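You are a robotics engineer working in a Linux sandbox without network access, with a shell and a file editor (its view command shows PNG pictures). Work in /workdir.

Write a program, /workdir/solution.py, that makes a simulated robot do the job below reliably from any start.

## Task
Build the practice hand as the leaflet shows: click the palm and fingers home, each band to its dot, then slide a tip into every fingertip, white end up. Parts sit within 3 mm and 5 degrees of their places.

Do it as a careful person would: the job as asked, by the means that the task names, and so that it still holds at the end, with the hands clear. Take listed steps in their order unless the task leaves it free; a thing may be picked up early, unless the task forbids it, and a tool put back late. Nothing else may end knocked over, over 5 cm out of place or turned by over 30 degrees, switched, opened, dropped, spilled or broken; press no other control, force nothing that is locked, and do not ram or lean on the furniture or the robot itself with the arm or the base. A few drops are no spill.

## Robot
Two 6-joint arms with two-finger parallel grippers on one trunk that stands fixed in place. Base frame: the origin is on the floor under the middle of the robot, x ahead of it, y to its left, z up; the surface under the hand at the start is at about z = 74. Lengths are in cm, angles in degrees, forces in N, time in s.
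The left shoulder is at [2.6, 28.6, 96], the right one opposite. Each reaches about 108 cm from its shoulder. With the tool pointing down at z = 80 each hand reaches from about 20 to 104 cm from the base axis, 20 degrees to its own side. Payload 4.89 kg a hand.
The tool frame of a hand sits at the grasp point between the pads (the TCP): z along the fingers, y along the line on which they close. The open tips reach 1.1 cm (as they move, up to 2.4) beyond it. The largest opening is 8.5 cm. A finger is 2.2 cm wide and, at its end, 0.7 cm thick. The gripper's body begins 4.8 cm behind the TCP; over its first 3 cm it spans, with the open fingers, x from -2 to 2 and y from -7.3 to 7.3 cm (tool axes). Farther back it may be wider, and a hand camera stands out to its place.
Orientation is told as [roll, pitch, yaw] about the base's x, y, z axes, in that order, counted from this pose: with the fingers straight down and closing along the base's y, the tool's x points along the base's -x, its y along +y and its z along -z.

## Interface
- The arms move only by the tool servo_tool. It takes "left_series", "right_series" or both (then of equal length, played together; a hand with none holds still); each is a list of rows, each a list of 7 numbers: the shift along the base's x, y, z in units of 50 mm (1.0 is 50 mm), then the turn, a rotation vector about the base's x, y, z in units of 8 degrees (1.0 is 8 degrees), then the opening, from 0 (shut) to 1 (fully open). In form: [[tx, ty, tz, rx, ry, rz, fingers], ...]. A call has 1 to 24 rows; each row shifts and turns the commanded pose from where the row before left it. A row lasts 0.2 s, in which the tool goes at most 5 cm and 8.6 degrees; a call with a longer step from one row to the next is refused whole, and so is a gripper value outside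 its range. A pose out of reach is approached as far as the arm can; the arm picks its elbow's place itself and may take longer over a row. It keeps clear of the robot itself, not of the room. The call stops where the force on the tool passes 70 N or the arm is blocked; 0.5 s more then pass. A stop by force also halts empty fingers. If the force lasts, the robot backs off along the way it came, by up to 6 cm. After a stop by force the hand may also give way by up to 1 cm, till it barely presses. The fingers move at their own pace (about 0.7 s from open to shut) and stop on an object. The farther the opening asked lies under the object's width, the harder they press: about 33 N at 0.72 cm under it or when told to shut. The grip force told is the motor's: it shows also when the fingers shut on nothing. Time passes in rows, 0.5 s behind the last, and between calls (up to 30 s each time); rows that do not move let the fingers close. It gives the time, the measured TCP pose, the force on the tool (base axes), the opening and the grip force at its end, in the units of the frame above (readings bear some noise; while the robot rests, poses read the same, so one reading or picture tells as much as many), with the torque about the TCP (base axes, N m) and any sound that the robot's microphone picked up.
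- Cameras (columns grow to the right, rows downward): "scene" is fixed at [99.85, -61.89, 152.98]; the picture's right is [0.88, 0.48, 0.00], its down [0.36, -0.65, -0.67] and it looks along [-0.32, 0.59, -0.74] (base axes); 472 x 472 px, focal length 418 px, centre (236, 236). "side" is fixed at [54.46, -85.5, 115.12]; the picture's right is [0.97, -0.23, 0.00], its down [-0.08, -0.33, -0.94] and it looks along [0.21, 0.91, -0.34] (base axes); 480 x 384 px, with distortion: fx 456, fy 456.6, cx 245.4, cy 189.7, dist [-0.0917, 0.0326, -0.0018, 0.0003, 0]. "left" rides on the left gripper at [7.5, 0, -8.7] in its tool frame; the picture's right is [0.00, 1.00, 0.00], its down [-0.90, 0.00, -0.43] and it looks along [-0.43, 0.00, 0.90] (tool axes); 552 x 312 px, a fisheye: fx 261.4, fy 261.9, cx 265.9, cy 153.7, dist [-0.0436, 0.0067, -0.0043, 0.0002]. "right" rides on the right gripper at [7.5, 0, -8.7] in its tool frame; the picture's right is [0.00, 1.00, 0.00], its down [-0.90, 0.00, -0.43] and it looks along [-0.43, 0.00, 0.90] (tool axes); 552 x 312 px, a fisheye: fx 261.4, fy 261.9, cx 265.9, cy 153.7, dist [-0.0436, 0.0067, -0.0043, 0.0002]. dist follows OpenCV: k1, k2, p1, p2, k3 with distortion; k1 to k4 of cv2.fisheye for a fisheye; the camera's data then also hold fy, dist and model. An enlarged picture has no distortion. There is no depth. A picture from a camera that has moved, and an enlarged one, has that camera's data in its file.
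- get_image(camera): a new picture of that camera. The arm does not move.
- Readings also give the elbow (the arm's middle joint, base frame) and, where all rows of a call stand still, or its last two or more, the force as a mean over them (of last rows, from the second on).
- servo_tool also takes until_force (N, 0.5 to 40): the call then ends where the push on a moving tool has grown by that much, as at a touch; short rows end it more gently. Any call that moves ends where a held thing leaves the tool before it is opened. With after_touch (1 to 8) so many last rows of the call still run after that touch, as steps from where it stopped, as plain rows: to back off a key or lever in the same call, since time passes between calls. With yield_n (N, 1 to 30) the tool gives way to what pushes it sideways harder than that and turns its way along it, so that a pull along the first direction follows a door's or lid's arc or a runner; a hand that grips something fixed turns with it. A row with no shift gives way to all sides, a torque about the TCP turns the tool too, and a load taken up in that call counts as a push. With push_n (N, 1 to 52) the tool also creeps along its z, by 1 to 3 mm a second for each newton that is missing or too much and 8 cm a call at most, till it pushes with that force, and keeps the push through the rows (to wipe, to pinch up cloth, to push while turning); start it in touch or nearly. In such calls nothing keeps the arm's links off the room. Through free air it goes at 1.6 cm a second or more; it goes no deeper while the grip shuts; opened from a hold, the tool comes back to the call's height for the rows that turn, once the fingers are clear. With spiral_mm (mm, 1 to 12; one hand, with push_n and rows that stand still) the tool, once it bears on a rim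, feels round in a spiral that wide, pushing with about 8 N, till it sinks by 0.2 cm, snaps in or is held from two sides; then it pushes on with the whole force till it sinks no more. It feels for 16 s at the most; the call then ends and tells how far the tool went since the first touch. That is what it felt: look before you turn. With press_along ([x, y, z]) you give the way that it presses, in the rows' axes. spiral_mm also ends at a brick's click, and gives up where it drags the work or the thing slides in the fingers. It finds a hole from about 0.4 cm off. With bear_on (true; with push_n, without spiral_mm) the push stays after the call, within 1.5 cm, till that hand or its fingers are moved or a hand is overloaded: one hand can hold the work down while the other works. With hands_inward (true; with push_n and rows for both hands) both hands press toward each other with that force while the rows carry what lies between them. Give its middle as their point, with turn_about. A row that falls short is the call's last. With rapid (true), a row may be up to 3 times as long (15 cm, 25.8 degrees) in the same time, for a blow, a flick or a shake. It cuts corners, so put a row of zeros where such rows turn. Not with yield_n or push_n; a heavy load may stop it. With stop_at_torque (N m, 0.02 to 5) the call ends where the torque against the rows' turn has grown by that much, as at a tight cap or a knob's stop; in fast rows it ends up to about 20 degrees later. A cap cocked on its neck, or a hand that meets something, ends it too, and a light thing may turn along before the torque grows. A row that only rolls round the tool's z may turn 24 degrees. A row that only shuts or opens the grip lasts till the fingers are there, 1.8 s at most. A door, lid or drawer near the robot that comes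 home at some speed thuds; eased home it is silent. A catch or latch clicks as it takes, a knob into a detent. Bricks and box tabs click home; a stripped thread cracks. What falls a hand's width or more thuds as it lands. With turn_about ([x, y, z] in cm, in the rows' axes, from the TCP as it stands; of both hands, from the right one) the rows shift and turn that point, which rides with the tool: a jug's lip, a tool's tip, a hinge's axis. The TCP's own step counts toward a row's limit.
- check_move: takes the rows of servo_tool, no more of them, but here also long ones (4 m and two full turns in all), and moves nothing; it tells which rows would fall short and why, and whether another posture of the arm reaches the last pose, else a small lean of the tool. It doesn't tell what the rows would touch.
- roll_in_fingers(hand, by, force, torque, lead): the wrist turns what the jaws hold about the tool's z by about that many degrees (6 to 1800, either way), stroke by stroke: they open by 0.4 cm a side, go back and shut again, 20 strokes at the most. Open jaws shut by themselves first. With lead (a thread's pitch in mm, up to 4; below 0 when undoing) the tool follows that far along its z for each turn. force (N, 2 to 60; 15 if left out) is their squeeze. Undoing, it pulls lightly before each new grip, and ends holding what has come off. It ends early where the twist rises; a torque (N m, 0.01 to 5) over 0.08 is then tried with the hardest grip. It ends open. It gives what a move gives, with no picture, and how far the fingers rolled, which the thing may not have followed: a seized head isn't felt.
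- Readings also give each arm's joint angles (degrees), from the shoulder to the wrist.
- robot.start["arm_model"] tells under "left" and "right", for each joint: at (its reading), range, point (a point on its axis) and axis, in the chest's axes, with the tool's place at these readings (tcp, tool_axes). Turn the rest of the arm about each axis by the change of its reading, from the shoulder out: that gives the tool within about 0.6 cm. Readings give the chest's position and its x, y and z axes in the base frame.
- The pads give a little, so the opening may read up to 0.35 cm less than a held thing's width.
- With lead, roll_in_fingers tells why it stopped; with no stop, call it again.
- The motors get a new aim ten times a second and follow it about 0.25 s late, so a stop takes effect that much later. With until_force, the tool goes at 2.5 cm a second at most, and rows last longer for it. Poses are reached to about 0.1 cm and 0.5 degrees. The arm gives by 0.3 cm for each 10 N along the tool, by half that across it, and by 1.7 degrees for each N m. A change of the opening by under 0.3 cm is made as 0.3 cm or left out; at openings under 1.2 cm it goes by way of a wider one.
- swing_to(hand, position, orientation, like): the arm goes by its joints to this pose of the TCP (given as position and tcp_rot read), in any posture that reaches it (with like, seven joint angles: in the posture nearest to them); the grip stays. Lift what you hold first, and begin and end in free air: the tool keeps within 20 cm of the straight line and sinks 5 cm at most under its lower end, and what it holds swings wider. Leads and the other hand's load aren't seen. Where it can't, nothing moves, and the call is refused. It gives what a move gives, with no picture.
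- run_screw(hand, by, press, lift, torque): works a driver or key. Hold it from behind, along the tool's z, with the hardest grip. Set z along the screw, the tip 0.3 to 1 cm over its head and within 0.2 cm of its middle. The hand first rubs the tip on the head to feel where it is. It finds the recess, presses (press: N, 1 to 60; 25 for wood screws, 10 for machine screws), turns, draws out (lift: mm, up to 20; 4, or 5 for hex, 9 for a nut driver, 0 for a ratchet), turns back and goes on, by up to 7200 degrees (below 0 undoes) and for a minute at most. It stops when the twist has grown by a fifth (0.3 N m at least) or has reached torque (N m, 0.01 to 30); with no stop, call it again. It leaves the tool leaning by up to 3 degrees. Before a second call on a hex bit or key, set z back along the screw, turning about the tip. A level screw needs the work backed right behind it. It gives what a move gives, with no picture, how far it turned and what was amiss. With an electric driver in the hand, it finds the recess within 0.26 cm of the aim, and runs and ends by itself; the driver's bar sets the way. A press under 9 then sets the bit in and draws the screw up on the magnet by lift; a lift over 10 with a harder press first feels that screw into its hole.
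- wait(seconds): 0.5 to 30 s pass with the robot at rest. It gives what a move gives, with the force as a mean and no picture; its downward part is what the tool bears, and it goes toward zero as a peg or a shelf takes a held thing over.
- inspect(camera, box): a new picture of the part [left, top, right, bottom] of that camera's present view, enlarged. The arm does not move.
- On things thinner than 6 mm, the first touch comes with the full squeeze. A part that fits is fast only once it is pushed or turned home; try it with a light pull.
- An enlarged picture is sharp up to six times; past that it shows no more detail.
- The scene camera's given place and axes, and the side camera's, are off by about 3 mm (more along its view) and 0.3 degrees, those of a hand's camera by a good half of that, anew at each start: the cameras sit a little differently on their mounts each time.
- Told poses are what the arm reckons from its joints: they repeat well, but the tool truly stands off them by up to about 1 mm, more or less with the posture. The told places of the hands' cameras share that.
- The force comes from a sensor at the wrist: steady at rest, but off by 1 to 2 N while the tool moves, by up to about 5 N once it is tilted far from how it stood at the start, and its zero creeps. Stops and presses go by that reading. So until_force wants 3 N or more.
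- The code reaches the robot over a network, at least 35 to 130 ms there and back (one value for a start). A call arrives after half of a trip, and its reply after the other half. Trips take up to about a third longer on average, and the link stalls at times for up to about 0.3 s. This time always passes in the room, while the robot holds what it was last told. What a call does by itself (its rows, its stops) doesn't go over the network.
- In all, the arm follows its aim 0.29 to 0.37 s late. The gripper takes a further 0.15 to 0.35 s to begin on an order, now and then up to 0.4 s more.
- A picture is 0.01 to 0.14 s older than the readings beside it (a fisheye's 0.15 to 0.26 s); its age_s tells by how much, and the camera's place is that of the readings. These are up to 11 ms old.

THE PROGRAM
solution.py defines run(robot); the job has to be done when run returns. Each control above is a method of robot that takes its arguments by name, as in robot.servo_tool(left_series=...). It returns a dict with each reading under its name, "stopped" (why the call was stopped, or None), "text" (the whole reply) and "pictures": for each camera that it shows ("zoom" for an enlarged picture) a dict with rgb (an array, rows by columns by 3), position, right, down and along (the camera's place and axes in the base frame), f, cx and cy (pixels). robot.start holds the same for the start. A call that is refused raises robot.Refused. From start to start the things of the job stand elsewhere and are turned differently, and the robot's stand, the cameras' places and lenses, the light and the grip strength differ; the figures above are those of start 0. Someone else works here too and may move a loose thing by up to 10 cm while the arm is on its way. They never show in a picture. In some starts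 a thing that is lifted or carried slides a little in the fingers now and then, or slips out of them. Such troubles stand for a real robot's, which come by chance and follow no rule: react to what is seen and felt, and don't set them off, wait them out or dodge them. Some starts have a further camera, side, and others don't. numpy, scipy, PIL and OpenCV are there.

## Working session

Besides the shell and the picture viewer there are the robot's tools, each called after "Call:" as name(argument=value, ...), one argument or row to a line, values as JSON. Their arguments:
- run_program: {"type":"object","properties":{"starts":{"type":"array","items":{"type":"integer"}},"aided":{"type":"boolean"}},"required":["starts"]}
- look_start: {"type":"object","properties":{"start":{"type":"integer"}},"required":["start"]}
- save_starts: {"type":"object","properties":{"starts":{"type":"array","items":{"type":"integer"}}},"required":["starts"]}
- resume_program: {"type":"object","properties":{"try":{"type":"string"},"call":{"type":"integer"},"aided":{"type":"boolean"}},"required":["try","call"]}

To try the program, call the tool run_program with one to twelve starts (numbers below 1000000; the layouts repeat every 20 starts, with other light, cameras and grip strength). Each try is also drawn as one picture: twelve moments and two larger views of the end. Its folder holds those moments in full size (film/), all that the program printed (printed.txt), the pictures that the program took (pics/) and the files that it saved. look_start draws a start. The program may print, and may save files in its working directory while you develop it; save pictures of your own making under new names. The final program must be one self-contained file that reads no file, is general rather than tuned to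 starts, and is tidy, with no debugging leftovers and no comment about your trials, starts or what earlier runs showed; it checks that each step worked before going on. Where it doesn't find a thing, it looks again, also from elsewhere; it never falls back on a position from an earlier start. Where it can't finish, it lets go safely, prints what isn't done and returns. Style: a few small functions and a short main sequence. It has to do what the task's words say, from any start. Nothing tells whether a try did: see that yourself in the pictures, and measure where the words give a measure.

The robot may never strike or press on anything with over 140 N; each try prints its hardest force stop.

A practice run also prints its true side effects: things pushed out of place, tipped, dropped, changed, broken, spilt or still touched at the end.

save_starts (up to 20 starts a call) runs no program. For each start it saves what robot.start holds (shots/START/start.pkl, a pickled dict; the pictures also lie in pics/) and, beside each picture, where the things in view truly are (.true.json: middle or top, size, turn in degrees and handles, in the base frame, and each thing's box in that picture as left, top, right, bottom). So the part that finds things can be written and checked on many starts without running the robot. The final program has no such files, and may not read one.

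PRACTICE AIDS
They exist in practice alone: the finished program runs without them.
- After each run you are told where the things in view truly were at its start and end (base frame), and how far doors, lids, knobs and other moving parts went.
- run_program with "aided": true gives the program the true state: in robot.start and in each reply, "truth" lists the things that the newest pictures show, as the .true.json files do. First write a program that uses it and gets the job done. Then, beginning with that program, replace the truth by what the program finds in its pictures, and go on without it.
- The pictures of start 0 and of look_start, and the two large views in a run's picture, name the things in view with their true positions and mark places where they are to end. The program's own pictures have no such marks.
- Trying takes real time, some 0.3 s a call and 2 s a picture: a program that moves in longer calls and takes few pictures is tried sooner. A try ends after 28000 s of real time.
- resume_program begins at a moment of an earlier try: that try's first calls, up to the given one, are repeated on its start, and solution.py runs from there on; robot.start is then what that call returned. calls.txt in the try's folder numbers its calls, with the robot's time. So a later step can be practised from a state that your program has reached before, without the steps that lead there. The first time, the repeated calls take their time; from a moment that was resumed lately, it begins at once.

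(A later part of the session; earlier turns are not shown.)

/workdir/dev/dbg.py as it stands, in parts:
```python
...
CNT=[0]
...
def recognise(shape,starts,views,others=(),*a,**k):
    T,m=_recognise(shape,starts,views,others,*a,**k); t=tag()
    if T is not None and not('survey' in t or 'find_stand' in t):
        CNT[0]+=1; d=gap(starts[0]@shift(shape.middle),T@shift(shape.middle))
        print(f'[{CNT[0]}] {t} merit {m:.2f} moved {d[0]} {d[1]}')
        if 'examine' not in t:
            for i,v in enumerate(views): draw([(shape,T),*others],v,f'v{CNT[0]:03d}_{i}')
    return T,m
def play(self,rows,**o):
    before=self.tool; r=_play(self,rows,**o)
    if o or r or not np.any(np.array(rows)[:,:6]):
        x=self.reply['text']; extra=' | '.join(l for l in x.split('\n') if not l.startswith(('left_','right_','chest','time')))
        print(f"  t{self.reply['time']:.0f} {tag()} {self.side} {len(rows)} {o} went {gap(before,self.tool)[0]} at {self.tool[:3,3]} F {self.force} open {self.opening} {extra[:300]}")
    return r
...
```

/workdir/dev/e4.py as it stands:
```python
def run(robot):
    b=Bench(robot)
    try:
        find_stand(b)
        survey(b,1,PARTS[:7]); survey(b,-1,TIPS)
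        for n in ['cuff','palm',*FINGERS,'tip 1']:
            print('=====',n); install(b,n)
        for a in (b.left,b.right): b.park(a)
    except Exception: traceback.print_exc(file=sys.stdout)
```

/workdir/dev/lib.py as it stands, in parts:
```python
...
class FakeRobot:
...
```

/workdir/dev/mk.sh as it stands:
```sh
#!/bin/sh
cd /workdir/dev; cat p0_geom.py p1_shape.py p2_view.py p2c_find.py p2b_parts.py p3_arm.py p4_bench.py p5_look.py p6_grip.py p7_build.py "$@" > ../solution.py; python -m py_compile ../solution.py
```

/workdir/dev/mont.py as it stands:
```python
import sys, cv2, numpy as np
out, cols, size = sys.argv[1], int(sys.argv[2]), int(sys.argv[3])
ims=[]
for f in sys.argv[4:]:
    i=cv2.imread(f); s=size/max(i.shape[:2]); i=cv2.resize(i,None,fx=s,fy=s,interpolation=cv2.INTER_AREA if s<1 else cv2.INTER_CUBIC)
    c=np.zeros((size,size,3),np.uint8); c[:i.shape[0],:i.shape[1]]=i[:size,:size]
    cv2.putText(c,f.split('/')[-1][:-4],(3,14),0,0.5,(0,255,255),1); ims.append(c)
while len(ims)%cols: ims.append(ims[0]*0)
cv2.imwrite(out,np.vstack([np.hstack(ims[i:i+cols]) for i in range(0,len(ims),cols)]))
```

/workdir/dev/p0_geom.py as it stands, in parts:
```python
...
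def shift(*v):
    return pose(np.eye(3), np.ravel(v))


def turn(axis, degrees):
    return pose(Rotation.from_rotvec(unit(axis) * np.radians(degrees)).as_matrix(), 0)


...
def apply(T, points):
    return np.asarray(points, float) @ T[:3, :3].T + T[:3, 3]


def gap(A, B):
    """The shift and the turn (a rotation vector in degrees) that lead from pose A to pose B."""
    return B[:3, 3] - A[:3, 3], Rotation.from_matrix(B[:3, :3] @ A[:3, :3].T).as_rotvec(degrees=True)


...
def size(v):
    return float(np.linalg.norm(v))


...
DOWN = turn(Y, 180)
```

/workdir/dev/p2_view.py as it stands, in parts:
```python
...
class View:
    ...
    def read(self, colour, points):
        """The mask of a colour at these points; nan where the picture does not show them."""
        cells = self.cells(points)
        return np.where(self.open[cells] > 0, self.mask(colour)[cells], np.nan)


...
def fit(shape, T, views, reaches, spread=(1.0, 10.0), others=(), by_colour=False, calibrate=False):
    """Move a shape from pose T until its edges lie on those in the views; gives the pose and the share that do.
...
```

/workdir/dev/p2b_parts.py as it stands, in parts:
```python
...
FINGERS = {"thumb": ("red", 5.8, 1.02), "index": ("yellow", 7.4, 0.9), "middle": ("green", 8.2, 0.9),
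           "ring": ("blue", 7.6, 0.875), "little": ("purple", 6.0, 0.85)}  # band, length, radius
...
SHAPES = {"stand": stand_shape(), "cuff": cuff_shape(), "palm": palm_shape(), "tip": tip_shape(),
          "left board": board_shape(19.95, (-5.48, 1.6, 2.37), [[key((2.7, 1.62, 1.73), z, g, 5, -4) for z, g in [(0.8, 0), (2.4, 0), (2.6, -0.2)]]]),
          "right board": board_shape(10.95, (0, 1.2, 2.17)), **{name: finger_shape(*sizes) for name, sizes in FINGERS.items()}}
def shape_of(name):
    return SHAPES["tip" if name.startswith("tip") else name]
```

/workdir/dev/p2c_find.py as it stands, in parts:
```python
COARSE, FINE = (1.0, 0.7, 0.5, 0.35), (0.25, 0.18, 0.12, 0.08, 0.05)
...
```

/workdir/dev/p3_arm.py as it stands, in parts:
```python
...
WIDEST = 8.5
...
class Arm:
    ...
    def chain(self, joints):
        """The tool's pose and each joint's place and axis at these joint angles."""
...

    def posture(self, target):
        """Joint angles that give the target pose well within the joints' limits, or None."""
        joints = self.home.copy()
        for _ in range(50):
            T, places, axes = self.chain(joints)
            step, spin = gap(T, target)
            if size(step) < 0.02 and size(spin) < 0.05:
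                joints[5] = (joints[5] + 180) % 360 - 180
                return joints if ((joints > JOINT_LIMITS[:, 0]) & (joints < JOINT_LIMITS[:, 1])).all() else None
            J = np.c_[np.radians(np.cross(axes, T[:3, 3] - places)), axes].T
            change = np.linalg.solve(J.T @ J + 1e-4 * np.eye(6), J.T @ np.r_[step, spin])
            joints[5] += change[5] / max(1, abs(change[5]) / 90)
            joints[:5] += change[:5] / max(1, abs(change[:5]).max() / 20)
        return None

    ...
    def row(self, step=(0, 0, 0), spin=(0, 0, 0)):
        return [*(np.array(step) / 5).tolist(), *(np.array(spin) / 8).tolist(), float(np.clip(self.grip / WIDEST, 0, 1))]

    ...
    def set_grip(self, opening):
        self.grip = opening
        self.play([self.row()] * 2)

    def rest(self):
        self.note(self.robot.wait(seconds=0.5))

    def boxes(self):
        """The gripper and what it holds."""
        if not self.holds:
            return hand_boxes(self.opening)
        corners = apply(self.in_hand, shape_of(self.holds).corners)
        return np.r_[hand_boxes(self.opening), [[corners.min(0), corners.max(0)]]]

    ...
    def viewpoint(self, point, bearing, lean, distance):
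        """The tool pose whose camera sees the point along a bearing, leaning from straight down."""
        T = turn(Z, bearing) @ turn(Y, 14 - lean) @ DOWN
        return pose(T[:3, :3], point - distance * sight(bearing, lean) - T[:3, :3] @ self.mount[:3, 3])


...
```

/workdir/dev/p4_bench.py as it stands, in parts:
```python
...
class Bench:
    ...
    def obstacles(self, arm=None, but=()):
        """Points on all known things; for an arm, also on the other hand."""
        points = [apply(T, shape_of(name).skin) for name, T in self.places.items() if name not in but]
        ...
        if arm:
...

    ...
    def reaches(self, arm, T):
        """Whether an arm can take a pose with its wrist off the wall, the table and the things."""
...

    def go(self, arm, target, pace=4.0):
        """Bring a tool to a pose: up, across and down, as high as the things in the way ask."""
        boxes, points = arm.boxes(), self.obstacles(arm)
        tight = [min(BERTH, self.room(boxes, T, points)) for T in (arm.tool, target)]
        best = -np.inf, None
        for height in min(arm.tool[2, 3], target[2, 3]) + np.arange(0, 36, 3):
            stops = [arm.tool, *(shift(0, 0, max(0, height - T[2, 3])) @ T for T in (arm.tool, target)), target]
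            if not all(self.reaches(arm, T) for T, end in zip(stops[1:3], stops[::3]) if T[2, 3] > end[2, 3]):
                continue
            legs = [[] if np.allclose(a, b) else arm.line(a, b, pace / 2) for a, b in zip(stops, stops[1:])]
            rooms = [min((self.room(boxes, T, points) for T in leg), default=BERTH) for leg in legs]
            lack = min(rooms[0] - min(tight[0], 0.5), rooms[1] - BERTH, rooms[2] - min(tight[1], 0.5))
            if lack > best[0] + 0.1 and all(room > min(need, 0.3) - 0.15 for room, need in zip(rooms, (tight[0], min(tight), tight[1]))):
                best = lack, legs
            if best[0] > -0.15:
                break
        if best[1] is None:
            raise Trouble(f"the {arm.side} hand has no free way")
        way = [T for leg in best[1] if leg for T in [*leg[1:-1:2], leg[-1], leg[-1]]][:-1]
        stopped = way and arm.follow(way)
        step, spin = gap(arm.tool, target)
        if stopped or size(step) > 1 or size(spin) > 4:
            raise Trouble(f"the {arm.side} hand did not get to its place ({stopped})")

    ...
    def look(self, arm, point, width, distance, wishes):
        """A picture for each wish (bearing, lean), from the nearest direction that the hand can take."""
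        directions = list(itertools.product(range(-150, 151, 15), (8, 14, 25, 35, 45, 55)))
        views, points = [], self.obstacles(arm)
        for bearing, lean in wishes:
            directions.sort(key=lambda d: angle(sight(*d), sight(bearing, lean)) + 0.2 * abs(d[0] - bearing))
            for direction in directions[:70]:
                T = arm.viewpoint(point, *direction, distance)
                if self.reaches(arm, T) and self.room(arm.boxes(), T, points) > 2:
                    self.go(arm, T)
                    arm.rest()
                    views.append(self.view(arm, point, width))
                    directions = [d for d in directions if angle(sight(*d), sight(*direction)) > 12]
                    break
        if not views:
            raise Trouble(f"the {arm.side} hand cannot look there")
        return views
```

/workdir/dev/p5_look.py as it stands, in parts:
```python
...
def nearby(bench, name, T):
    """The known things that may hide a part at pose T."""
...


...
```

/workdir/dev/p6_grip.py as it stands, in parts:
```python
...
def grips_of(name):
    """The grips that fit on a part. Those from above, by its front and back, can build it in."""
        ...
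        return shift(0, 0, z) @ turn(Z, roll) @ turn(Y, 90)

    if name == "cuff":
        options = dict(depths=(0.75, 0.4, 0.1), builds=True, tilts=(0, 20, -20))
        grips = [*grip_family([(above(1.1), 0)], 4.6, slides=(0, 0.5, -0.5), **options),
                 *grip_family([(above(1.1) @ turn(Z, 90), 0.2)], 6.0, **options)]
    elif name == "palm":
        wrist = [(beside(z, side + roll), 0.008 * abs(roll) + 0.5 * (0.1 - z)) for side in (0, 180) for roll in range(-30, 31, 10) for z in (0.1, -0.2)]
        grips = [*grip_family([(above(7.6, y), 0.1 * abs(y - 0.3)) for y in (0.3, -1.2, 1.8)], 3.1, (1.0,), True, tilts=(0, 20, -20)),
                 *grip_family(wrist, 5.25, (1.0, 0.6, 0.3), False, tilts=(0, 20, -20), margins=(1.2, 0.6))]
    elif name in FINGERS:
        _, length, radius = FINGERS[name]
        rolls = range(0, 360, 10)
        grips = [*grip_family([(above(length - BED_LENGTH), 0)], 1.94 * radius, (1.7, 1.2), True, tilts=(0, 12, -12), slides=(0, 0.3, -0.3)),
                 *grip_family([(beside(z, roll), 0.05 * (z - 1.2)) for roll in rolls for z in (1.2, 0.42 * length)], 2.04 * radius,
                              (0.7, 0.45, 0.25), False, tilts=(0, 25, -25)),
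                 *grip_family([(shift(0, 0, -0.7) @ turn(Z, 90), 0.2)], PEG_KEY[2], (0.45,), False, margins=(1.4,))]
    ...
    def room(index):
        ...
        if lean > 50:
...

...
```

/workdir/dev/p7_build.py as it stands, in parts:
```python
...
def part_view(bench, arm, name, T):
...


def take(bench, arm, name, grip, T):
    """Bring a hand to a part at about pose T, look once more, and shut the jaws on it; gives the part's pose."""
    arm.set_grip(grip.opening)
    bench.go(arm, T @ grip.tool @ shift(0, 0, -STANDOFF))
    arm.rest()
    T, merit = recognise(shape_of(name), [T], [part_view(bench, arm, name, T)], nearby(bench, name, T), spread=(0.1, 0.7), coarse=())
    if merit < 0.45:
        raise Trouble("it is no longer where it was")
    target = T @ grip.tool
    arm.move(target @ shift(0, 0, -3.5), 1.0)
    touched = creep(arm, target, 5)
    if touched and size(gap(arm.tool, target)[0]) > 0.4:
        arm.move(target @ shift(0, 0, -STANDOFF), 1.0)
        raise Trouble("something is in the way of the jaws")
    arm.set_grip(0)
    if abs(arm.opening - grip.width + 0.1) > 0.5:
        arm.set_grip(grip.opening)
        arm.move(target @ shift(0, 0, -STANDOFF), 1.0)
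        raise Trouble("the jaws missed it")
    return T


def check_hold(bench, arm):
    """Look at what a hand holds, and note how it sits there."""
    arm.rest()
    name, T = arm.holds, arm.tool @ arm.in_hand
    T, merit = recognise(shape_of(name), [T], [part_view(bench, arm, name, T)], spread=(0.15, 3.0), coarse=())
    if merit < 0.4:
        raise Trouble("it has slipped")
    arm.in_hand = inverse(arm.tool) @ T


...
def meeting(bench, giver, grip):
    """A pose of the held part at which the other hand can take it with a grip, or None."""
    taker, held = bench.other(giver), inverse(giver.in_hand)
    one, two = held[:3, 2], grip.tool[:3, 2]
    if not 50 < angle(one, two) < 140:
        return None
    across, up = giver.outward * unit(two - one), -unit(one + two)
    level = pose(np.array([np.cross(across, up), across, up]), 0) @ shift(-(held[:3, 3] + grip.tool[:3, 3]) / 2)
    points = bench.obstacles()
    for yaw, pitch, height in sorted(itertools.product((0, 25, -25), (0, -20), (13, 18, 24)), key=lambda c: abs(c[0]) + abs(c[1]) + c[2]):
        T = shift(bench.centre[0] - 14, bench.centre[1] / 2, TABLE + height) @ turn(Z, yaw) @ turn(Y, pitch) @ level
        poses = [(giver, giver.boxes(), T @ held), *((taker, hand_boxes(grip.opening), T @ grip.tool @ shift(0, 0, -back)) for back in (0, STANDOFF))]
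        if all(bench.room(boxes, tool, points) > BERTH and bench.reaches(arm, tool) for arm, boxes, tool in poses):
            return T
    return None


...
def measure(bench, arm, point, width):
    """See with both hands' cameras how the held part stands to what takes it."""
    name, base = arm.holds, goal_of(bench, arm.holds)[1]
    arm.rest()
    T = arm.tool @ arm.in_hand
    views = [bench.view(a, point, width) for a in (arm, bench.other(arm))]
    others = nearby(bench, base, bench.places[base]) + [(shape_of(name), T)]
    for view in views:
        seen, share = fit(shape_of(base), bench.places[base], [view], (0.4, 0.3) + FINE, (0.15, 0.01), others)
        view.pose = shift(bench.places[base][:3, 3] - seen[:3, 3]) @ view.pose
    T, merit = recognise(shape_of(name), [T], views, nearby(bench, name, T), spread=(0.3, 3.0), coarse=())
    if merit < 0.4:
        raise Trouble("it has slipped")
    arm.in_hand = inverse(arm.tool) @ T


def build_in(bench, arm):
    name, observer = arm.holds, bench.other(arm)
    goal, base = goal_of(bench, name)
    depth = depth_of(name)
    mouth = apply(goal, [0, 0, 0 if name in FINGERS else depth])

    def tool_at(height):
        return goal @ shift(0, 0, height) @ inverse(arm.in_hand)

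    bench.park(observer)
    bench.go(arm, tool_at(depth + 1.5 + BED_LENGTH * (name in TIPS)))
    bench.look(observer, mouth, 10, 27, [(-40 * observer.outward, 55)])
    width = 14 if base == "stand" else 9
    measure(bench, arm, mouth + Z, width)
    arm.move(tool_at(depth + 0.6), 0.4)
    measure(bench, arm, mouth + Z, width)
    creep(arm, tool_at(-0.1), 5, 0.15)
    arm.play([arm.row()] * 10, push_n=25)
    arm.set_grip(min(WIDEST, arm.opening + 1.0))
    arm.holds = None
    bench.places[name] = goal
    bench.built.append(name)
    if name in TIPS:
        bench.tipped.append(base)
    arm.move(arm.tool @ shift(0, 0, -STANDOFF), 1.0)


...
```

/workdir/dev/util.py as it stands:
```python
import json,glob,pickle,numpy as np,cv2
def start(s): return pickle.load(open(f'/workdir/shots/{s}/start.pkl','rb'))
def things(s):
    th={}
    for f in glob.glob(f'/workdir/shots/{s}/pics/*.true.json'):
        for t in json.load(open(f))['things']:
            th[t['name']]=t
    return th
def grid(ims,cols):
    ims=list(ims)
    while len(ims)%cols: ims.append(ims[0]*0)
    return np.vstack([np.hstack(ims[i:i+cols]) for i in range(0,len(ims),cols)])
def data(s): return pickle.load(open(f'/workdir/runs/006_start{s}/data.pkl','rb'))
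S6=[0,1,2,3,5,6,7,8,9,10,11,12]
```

View /workdir/v/a.jpg

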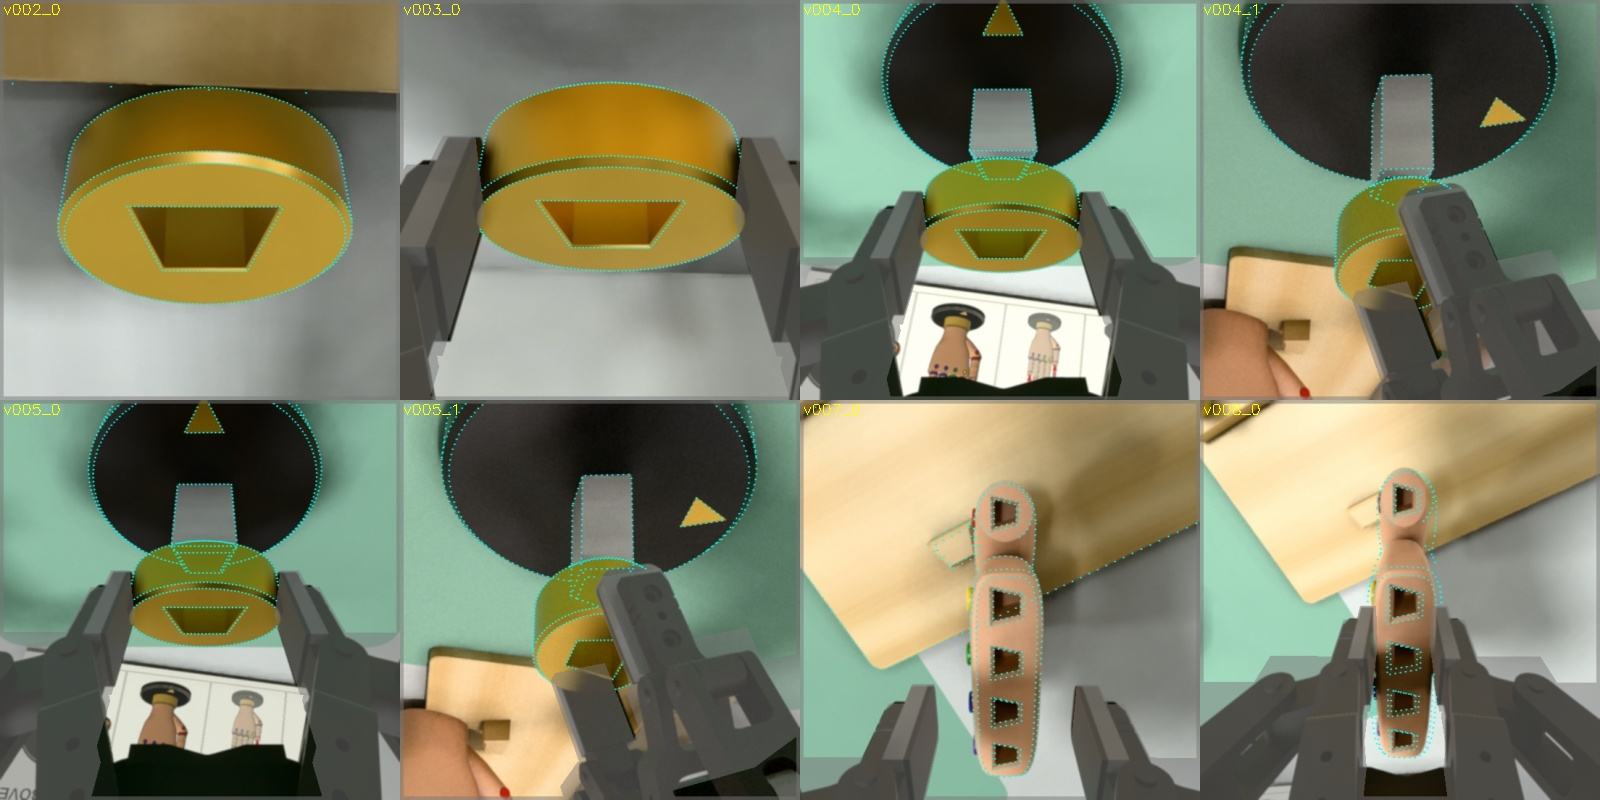

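```bash
cd /workdir/dev; python - <<'EOF'
s=open('p7_build.py').read()
s=s.replace('''def take(bench''','''def refit(name, T, views, others, spread):
    """A part's pose near T and its merit; where it fits badly there, from farther off."""
    shape = shape_of(name)
    starts = [T, fit(shape, T, views, COARSE[1:], spread, others), fit(shape, T, views, COARSE, spread, others, by_colour=True)]
    return recognise(shape, [T, *(s[0] for s in starts[1:])], views, others, spread=spread, coarse=())


def take(bench''',1)
s=s.replace("recognise(shape_of(name), [T], [part_view(bench, arm, name, T)], spread=(0.15, 3.0), coarse=())","refit(name, T, [part_view(bench, arm, name, T)], (), (0.2, 3.0))")
s=s.replace("recognise(shape_of(name), [T], views, nearby(bench, name, T), spread=(0.3, 3.0), coarse=())","refit(name, T, views, nearby(bench, name, T), (0.3, 3.0))")
s=s.replace("push_n=25)","push_n=25, press_along=[0, 0, -1])").replace("if merit < 0.4:","if merit < 0.3:")
open('p7_build.py','w').write(s)
s=open('p6_grip.py').read()
s=s.replace("for y in (0.3, -1.2, 1.8)], 3.1, (1.0,), True, tilts=(0, 20, -20))","for y in (0.3, -1.2, 1.8)], 2.9, (1.0,), True, tilts=(0, 20, -20), margins=(1.7, 1.0))")
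open('p6_grip.py','w').write(s)
s=open('dbg.py').read()
s=s.replace("        if 'examine' not in t:\n","        if 'examine' not in t:\n            nm={id(v):k for k,v in SHAPES.items()}\n            pickle.dump(dict(tag=t,name=nm[id(shape)],starts=starts,T=T,merit=m,others=[(nm[id(a)],b) for a,b in others],tools={a.side:(a.tool,a.opening) for a in (B[0].left,B[0].right)},views=[dict(v.__dict__,masks={},image=v.image.round().astype(np.uint8)) for v in views]),open(f'v{CNT[0]:03d}.pkl','wb'))\n")
s=s.replace("CNT=[0]","CNT=[0]; B=[]\n_init=Bench.__init__\ndef init(self,robot): _init(self,robot); B.append(self)\nBench.__init__=init")
s=s.replace("if not l.startswith(('left_','right_','chest','time'))","if not l.startswith(('left_','right_','chest','time','left joints','right joints'))")
s=s.replace("if o or r or not np.any(np.array(rows)[:,:6]):","if o or r or (not np.any(np.array(rows)[:,:6]) and self.grip==0):")
open('dbg.py','w').write(s)
EOF
python - <<'EOF'
import os; os.chdir('/workdir/dev')
from lib import *
print(len(grips_of('palm')), sum(g.builds for g in grips_of('palm')))
EOF
./mk.sh dbg.py e4.py
```

```text
898 36
```

Call:
run_program(
  starts=[13,0],
  aided=true,
)

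```text
start 13: the program ran to its end; ended at 271 s after 148 calls; force stops 0; side effects: none; picture: runs/011_start13/film.png
truly, at the start (base frame, cm): hand stand middle [73.3, -1.0, 77.1], turned -90.0 degrees; gold wrist cuff middle [72.3, 44.0, 75.1], turned 2.0 degrees; long french tip middle [74.9, -21.0, 77.0], turned -102.0 degrees; long french tip middle [73.9, -25.9, 77.0], turned -102.0 degrees; long french tip middle [73.1, -30.8, 77.0], turned -102.0 degrees; long french tip middle [72.1, -35.7, 77.0], turned -102.0 degrees; long french tip middle [70.9, -40.6, 77.0], turned -102.0 degrees; practice palm middle [77.6, 25.4, 79.7], turned -26.0 degrees; practice thumb middle [60.1, 26.1, 75.8], turned -82.0 degrees; index finger middle [63.8, 18.2, 79.4], turned -90.0 degrees; middle finger middle [63.8, 23.2, 79.8], turned -90.0 degrees; ring finger middle [63.8, 38.2, 79.5], turned -90.0 degrees; little finger middle [63.8, 28.2, 78.7], turned -90.0 degrees; left practice hand parts board middle [69.3, 28.2, 75.3], turned -90.0 degrees; right practice hand parts board middle [73.0, -30.8, 75.1], turned -102.0 degrees
truly, at the end (base frame, cm): hand stand middle [73.3, -1.0, 77.1], turned -90.0 degrees; gold wrist cuff middle [73.3, -1.0, 76.7], turned -90.0 degrees; long french tip middle [74.9, -21.0, 77.0], turned -102.0 degrees; long french tip middle [73.9, -25.9, 77.0], turned -102.0 degrees; long french tip middle [73.1, -30.8, 77.0], turned -102.0 degrees; long french tip middle [72.1, -35.7, 77.0], turned -102.0 degrees; long french tip middle [70.9, -40.6, 77.0], turned -102.0 degrees; practice palm middle [73.3, 0.3, 82.8], turned -90.0 degrees; practice thumb middle [56.6, 25.7, 75.0], turned 6.0 degrees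; index finger middle [63.8, 18.2, 79.4], turned -90.0 degrees; middle finger middle [63.8, 23.2, 79.8], turned -90.0 degrees; ring finger middle [63.8, 38.2, 79.5], turned -90.0 degrees; little finger middle [63.8, 28.2, 78.7], turned -90.0 degrees; left practice hand parts board middle [69.3, 28.2, 75.3], turned -90.0 degrees; right practice hand parts board middle [73.0, -30.8, 75.1], turned -102.0 degrees
3 -0.4 -1.7] open 7.45 
  t122 pick/take left 2 {} went [0.   0.   0.01] at [72.24 43.39 76.68] F [-0.3  0.1 -1.5] open 5.88 
[3] pick/check_hold merit 0.88 moved [-0.08  0.04 -0.01] [0.1  0.11 0.21]
[4] build_in/measure merit 0.90 moved [-0.02 -0.04 -0.03] [ 0.    0.1  -0.11]
[5] build_in/measure merit 0.89 moved [-0.01  0.    0.02] [-0.03  0.   -0.05]
  t151 build_in/creep left 36 {'until_force': 5} went [ 0.02 -0.03 -5.2 ] at [72.76 -1.02 78.28] F [-1.4  0.9  1.2] open 5.88 
  t154 build_in left 10 {'push_n': 25, 'press_along': [0, 0, -1]} went [-0.01 -0.03 -0.02] at [72.75 -1.05 78.26] F [-6.7  4.3 25.7] open 5.88 
===== palm
[6] pick/examine merit 0.75 moved [ 0.03 -0.04 -0.03] [ 0.04 -0.18 -0.14]
[7] pick/take merit 0.76 moved [-0.04 -0.01  0.02] [ 0.06 -0.01 -0.03]
  t195 pick/take/creep left 12 {'until_force': 5} went [ 0.   0.  -3.5] at [78.4  24.87 83.57] F [-0.4  0.3 -0.3] open 4.64 
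  t196 pick/take left 2 {} went [ 0.   -0.01  0.1 ] at [78.4  24.86 83.67] F [0.6 0.  2. ] open 2.52 
[8] pick/check_hold merit 0.38 moved [ 0.09  0.11 -0.07] [ 1.52 -0.51  0.78]
[9] build_in/measure merit 0.77 moved [-0.17 -0.03  0.06] [-0.28  1.6  -0.7 ]
[10] build_in/measure merit 0.78 moved [ 0.02 -0.01 -0.  ] [-0.05 -0.06  0.02]
  t215 build_in/creep left 21 {'until_force': 5} went [-0.01  0.   -0.98] at [73.32 -0.68 88.67] F [-0.6  0.2 -0.4] open 3.13 stopped in row 10 (left hand): the force on the tool changed by as much as was asked; the commanded pose now lies on the row's line, as far along as the tool got
  t217 build_in left 10 {'push_n': 25, 'press_along': [0, 0, -1]} went [ 0.01  0.   -1.9 ] at [73.33 -0.68 86.77] F [-5.7  3.1 23.7] open 3.13 
===== thumb
[11] pick/examine merit 0.80 moved [-0.02 -0.03 -0.01] [-0.49 -0.05 -0.46]
[12] pick/take merit 0.89 moved [-0.04  0.05  0.05] [ 0.55 -0.09  0.45]
  t266 pick/take/creep left 12 {'until_force': 5} went [ 1.66  0.29 -3.04] at [58.78 26.89 77.57] F [-0.2 -0.9 -3.3] open 3.52 
  t268 pick/take left 2 {} went [0.   0.   0.02] at [58.78 26.89 77.59] F [-0.6 -0.9 -2.8] open 1.36 
Traceback (most recent call last):
  File "solution.py", line 1176, in run
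    print('=====',n); install(b,n)
                      ~~~~~~~^^^^^
  File "solution.py", line 1128, in install
    arm = pick(bench, name)
  File "solution.py", line 1027, in pick
    T = take(bench, arm, name, grip, bench.places[name])
  File "solution.py", line 1006, in take
    raise Trouble("the jaws missed it")
<run_path>.Trouble: the jaws missed it

start 0: the program ran to its end; ended at 135 s after 77 calls; force stops 0; side effects: hand cuff is still touched; picture: runs/011_start0/film.png
truly, at the start (base frame, cm): hand stand middle [78.3, -1.0, 77.1], turned -90.0 degrees; gold wrist cuff middle [80.9, 37.3, 75.9], turned -129.0 degrees; long french tip middle [79.6, -19.1, 77.0], turned -90.0 degrees; long french tip middle [79.6, -24.1, 77.0], turned -90.0 degrees; long french tip middle [79.7, -29.1, 77.0], turned -90.0 degrees; long french tip middle [79.7, -34.1, 77.0], turned -90.0 degrees; long french tip middle [79.5, -39.1, 77.0], turned -90.0 degrees; practice palm middle [83.4, 23.4, 76.5], turned -31.0 degrees; practice thumb middle [57.2, 30.7, 75.0], turned 13.0 degrees; index finger middle [67.8, 17.7, 79.4], turned -89.0 degrees; middle finger middle [67.7, 22.7, 79.8], turned -89.0 degrees; ring finger middle [67.3, 37.7, 79.5], turned -89.0 degrees; little finger middle [67.6, 27.7, 78.7], turned -89.0 degrees; right practice hand parts board middle [79.6, -29.1, 75.1], turned -90.0 degrees; left practice hand parts board middle [73.1, 27.8, 75.3], turned -89.0 degrees
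truly, at the end (base frame, cm): hand stand middle [78.3, -1.0, 77.1], turned -90.0 degrees; gold wrist cuff middle [78.3, -1.0, 82.8], turned -90.0 degrees; long french tip middle [79.6, -19.1, 77.0], turned -90.0 degrees; long french tip middle [79.6, -24.1, 77.0], turned -90.0 degrees; long french tip middle [79.7, -29.1, 77.0], turned -90.0 degrees; long french tip middle [79.7, -34.1, 77.0], turned -90.0 degrees; long french tip middle [79.5, -39.1, 77.0], turned -90.0 degrees; practice palm middle [83.4, 23.4, 76.5], turned -31.0 degrees; practice thumb middle [57.2, 30.7, 75.0], turned 13.0 degrees; index finger middle [67.8, 17.7, 79.4], turned -89.0 degrees; middle finger middle [67.7, 22.7, 79.8], turned -89.0 degrees; ring finger middle [67.3, 37.7, 79.5], turned -89.0 degrees; little finger middle [67.6, 27.7, 78.7], turned -89.0 degrees; right practice hand parts board middle [79.6, -29.1, 75.1], turned -90.0 degrees; left practice hand parts board middle [73.1, 27.8, 75.3], turned -89.0 degrees; practice hand leaflet middle [112.7, 4.6, 87.3], turned -86.0 degrees
===== cuff
[1] pick/examine merit 0.91 moved [0.02 0.04 0.03] [-0.2   0.26  0.41]
[2] pick/take merit 0.88 moved [ 0.02 -0.   -0.02] [ 0.02  0.05 -0.02]
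  t122 pick/take/creep left 12 {'until_force': 5} went [ 0.01 -0.01 -3.48] at [80.78 37.36 77.49] F [-0.1  0.3  0. ] open 6.05 
  t124 pick/take left 2 {} went [0. 0. 0.] at [80.78 37.36 77.49] F [-0.2  0.   0.3] open 4.51 
[3] pick/check_hold merit 0.93 moved [ 0.05 -0.   -0.01] [-0.11  0.06  0.  ]
Traceback (most recent call last):
  File "solution.py", line 1176, in run
    print('=====',n); install(b,n)
                      ~~~~~~~^^^^^
  File "solution.py", line 1131, in install
    return build_in(bench, arm)
  File "solution.py", line 1111, in build_in
    bench.look(observer, mouth, 10, 27, [(-40 * observer.outward, 55)])
    ~~~~~~~~~~^^^^^^^^^^^^^^^^^^^^^^^^^^^^^^^^^^^^^^^^^^^^^^^^^^^^^^^^^
  File "solution.py", line 693, in look
    self.go(arm, T)
    ~~~~~~~^^^^^^^^
  File "solution.py", line 670, in go
    raise Trouble(f"the {arm.side} hand did not get to its place ({stopped})")
<run_path>.Trouble: the right hand did not get to its place (None)
```

```bash
cd /workdir/runs; tail -4 011_start0/calls.txt | cut -c1-600; echo; grep -n "push_n" 011_start13/calls.txt | cut -c1-500; ls 011_start13/film 011_start13/pics | tail -30 | tr '\n' ' '; python ../dev/mont.py /workdir/v/a.jpg 4 400 011_start13/v009_0.jpg 011_start13/v009_1.jpg 011_start13/v010_0.jpg 011_start13/v012_0.jpg
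```

```text
74 127.7 s wait
75 127.8 s inspect
76 132.4 s servo_tool
77 134.9 s servo_tool

107_zoom.json 107_zoom.png 119_zoom.json 119_zoom.png 124_zoom.json 124_zoom.png 127_zoom.json 127_zoom.png 132_zoom.json 132_zoom.png 139_zoom.json 139_zoom.png 144_zoom.json 144_zoom.png 146_zoom.json 146_zoom.png 147_zoom.json 147_zoom.png 150_zoom.json 150_zoom.png 151_zoom.json 151_zoom.png 160_zoom.json 160_zoom.png 165_zoom.json 165_zoom.png 168_zoom.json 168_zoom.png 173_zoom.json 173_zoom.png 
```

View /workdir/v/a.jpg

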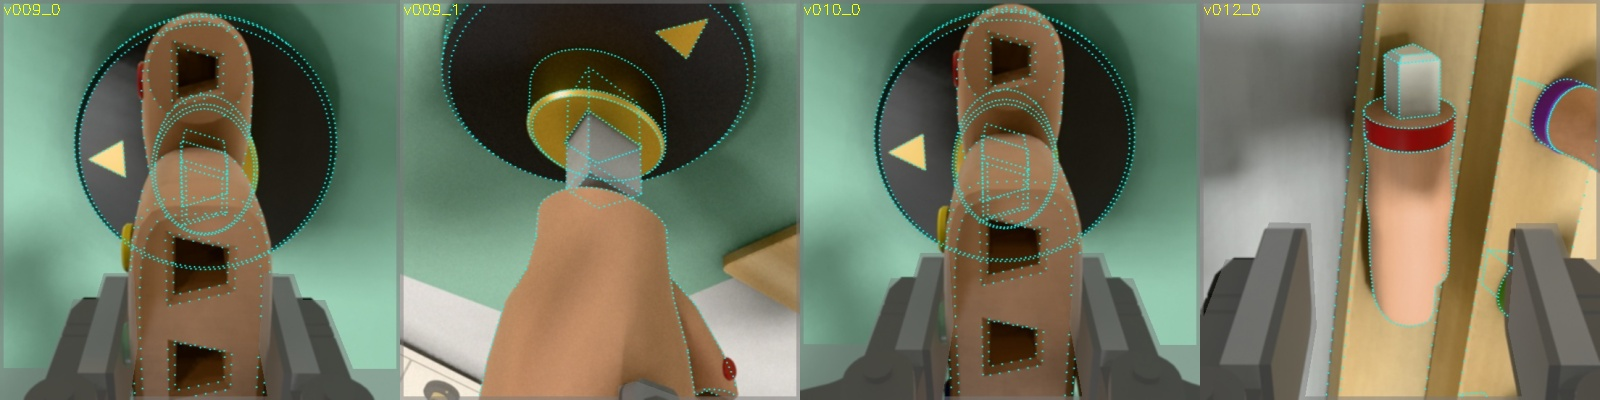

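View /workdir/runs/011_start0/film.png

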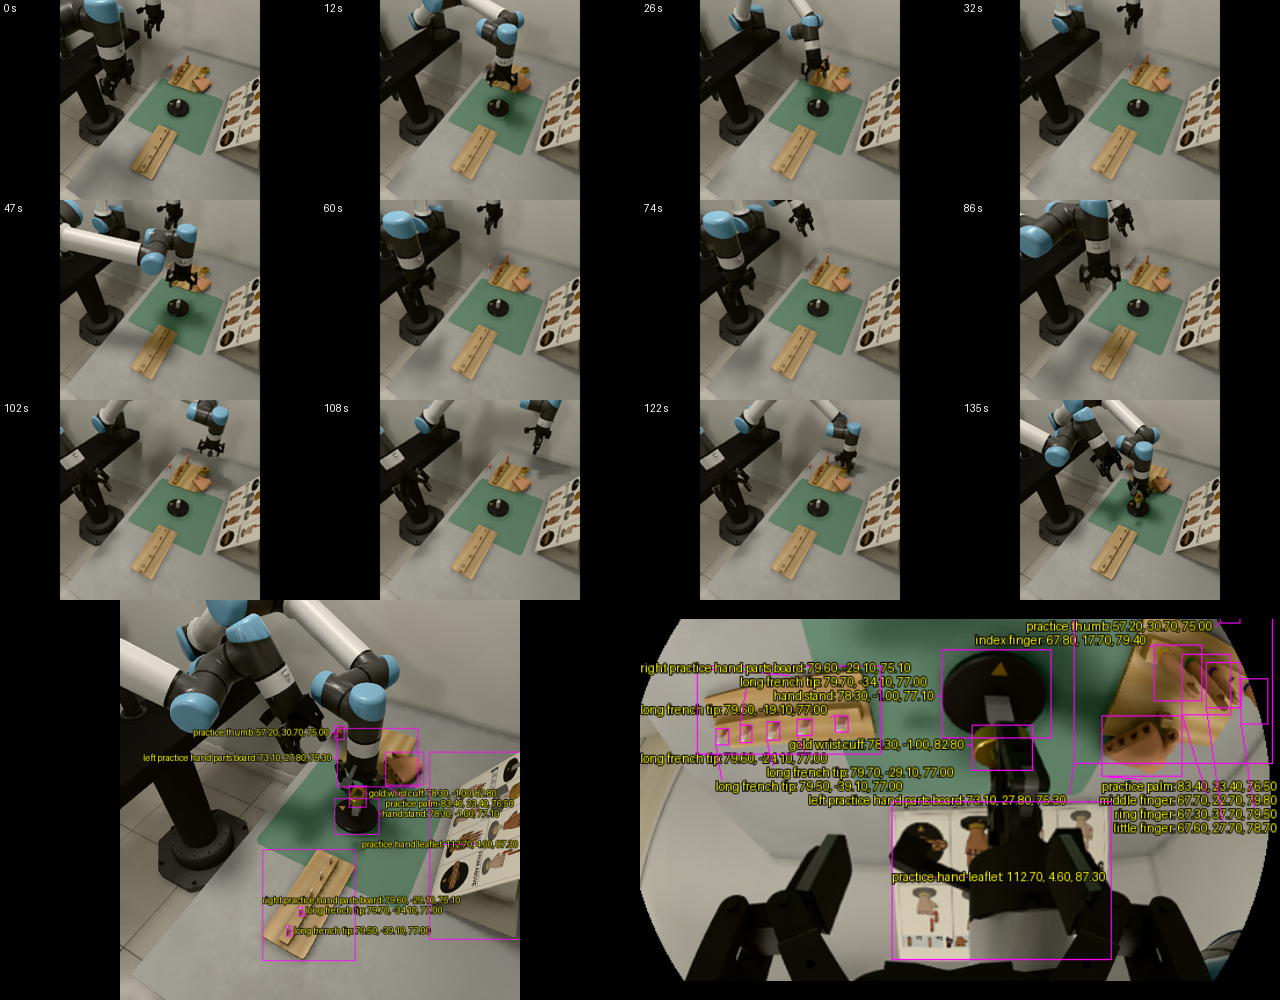

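```bash
cd /workdir/dev; cat > t_q.py <<'EOF'
from lib import *
P=pickle.load(open('places20.pkl','rb'))
b=Bench(FakeRobot(0)); b.places=dict(P[0]); del b.places['cuff']
mouth=b.centre+6.2*Z
for flip in (90,-90):
  b.left.tool=shift(b.centre+10.3*Z)@turn(Z,flip)@DOWN; b.left.opening=4.6
  for d in [(45,55),(30,55),(45,45),(60,55),(15,55),(0,55),(75,55),(90,55)]:
    T=b.right.viewpoint(mouth,*d,27); j=b.right.posture(T)
    print(d,T[:3,3].round(0),j if j is None else j.round(0),b.reaches(b.right,T),round(b.room(b.right.boxes(),T,b.obstacles(b.right)),1))
EOF
python t_q.py
```

```text
(45, 55) [71. -8. 94.] [  9.  28. 106. 169.  67. -28.] True 1.2
(30, 55) [69. -6. 94.] [ 16.  28. 108. 175.  81. -11.] True 1.7
(45, 45) [73. -7. 96.] [ 13.  29.  94. 150.  74. -29.] True -0.1
(60, 55) [ 73. -10.  94.] [  5.  30. 100. 156.  57. -48.] True 0.6
(15, 55) [68. -4. 94.] [ 23.  29. 105. 175.  95.   6.] True 1.7
(0, 55) [68. -1. 94.] [ 29.  32.  99. 168. 109.  23.] True 2.4
(75, 55) [ 76. -11.  94.] [  2.  33.  90. 137.  51. -68.] True 0.6
(90, 55) [ 78. -12.  94.] [  1.  39.  76. 116.  49. -89.] True 2.6
(45, 55) [71. -8. 94.] [  9.  28. 106. 169.  67. -28.] True 1.9
(30, 55) [69. -6. 94.] [ 16.  28. 108. 175.  81. -11.] True 1.7
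(45, 45) [73. -7. 96.] [ 13.  29.  94. 150.  74. -29.] True 1.3
(60, 55) [ 73. -10.  94.] [  5.  30. 100. 156.  57. -48.] True 2.9
(15, 55) [68. -4. 94.] [ 23.  29. 105. 175.  95.   6.] True 1.7
(0, 55) [68. -1. 94.] [ 29.  32.  99. 168. 109.  23.] True 2.4
(75, 55) [ 76. -11.  94.] [  2.  33.  90. 137.  51. -68.] True 3.0
(90, 55) [ 78. -12.  94.] [  1.  39.  76. 116.  49. -89.] True 2.8
```

```bash
cd /workdir/dev; python - <<'EOF'
s=open('p3_arm.py').read()
s=s.replace('''    def posture(self, target):''','''    def spine(self, joints):
        """Points along the forearm and the wrist."""
        T, places, _ = self.chain(joints)
        corners = [*places[2:5], apply(T, [0, 0, -24.2]), places[5]]
        return np.concatenate([np.linspace(a, b, int(size(b - a) / 3) + 2) for a, b in zip(corners, corners[1:])])

    def posture(self, target):''')
open('p3_arm.py','w').write(s)
s=open('p4_bench.py').read()
s=s.replace('''    def go(self''','''    def apart(self, arm, T, other_tool=None):
        """Whether an arm at a pose stays clear of the other arm."""
        other = self.other(arm)
        own, joints = arm.posture(T), other.joints if other_tool is None else other.posture(other_tool)
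        return np.linalg.norm(arm.spine(own)[:, None] - other.spine(joints), axis=2).min() > 18

    def go(self''')
s=s.replace("if self.reaches(arm, T) and self.room(arm.boxes(), T, points) > 2:","if self.reaches(arm, T) and self.apart(arm, T) and self.room(arm.boxes(), T, points) > 2:")
s=s.replace("(8, 14, 25, 35, 45, 55)","(8, 14, 25, 35, 45, 55, 65)")
s=s.replace("""did not get to its place ({stopped})")""","""did not get to its place ({stopped or arm.reply['text']})")""")
open('p4_bench.py','w').write(s)
s=open('p7_build.py').read()
s=s.replace("bench.look(observer, mouth, 10, 27, [(-40 * observer.outward, 55)])","bench.look(observer, mouth, 10, 33, [(-45 * observer.outward, 65)])")
s=s.replace("if abs(arm.opening - grip.width + 0.1) > 0.5:","if not grip.width / 2 - 0.3 < arm.opening < grip.width + 0.5:")
s=s.replace("for arm, boxes, tool in poses):","for arm, boxes, tool in poses) and bench.apart(giver, T @ held, T @ grip.tool):")
s=s.replace("    arm.play([arm.row()] * 10, push_n=25, press_along=[0, 0, -1])\n","""    for push in (8, 15, 22, 30, 38) if name in ("palm", *FINGERS) else (5,):
        arm.play([arm.row()] * 8, push_n=push, press_along=[0, 0, -1])
        print("    left", gap(arm.tool, tool_at(0)))
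        if "click" in arm.reply["text"]:
            break
    arm.rest()
    print("    rest", gap(arm.tool, tool_at(0)), arm.force)
    measure(bench, arm, mouth + Z, width)
    print("    seen", gap(arm.tool, tool_at(0)))
""")
s=s.replace("arm.set_grip(min(WIDEST, arm.opening + 1.0))","arm.set_grip(min(WIDEST, arm.opening + 1.3))")
s=s.replace("    arm.set_grip(0)\n","""    for squeeze in (0.15, 0.5) if grip.width > 1 else ():
        arm.set_grip(grip.width - squeeze)
        print("    squeeze", grip.width, squeeze, arm.opening, arm.reply[arm.side + "_gripper_force"])
    arm.set_grip(0)
""")
open('p7_build.py','w').write(s)
s=open('dbg.py').read()
s=s.replace("open {self.opening} {extra","open {self.opening} {self.reply[self.side+'_gripper_force']} {extra").replace("print(f'[{CNT[0]}] {t} merit {m:.2f} moved {d[0]} {d[1]}')","print(f'[{CNT[0]}] {t} merit {m:.2f} moved {d[0]} {d[1]}',[a.opening for a in (B[0].left,B[0].right) if a.holds])")
s=s.replace("extra[:300]","extra[:200].replace('the force on the tool changed by as much as was asked; the commanded pose now lies on the row','FORCE')")
open('dbg.py','w').write(s)
EOF
./mk.sh dbg.py e4.py
```

```text
(no output)
```

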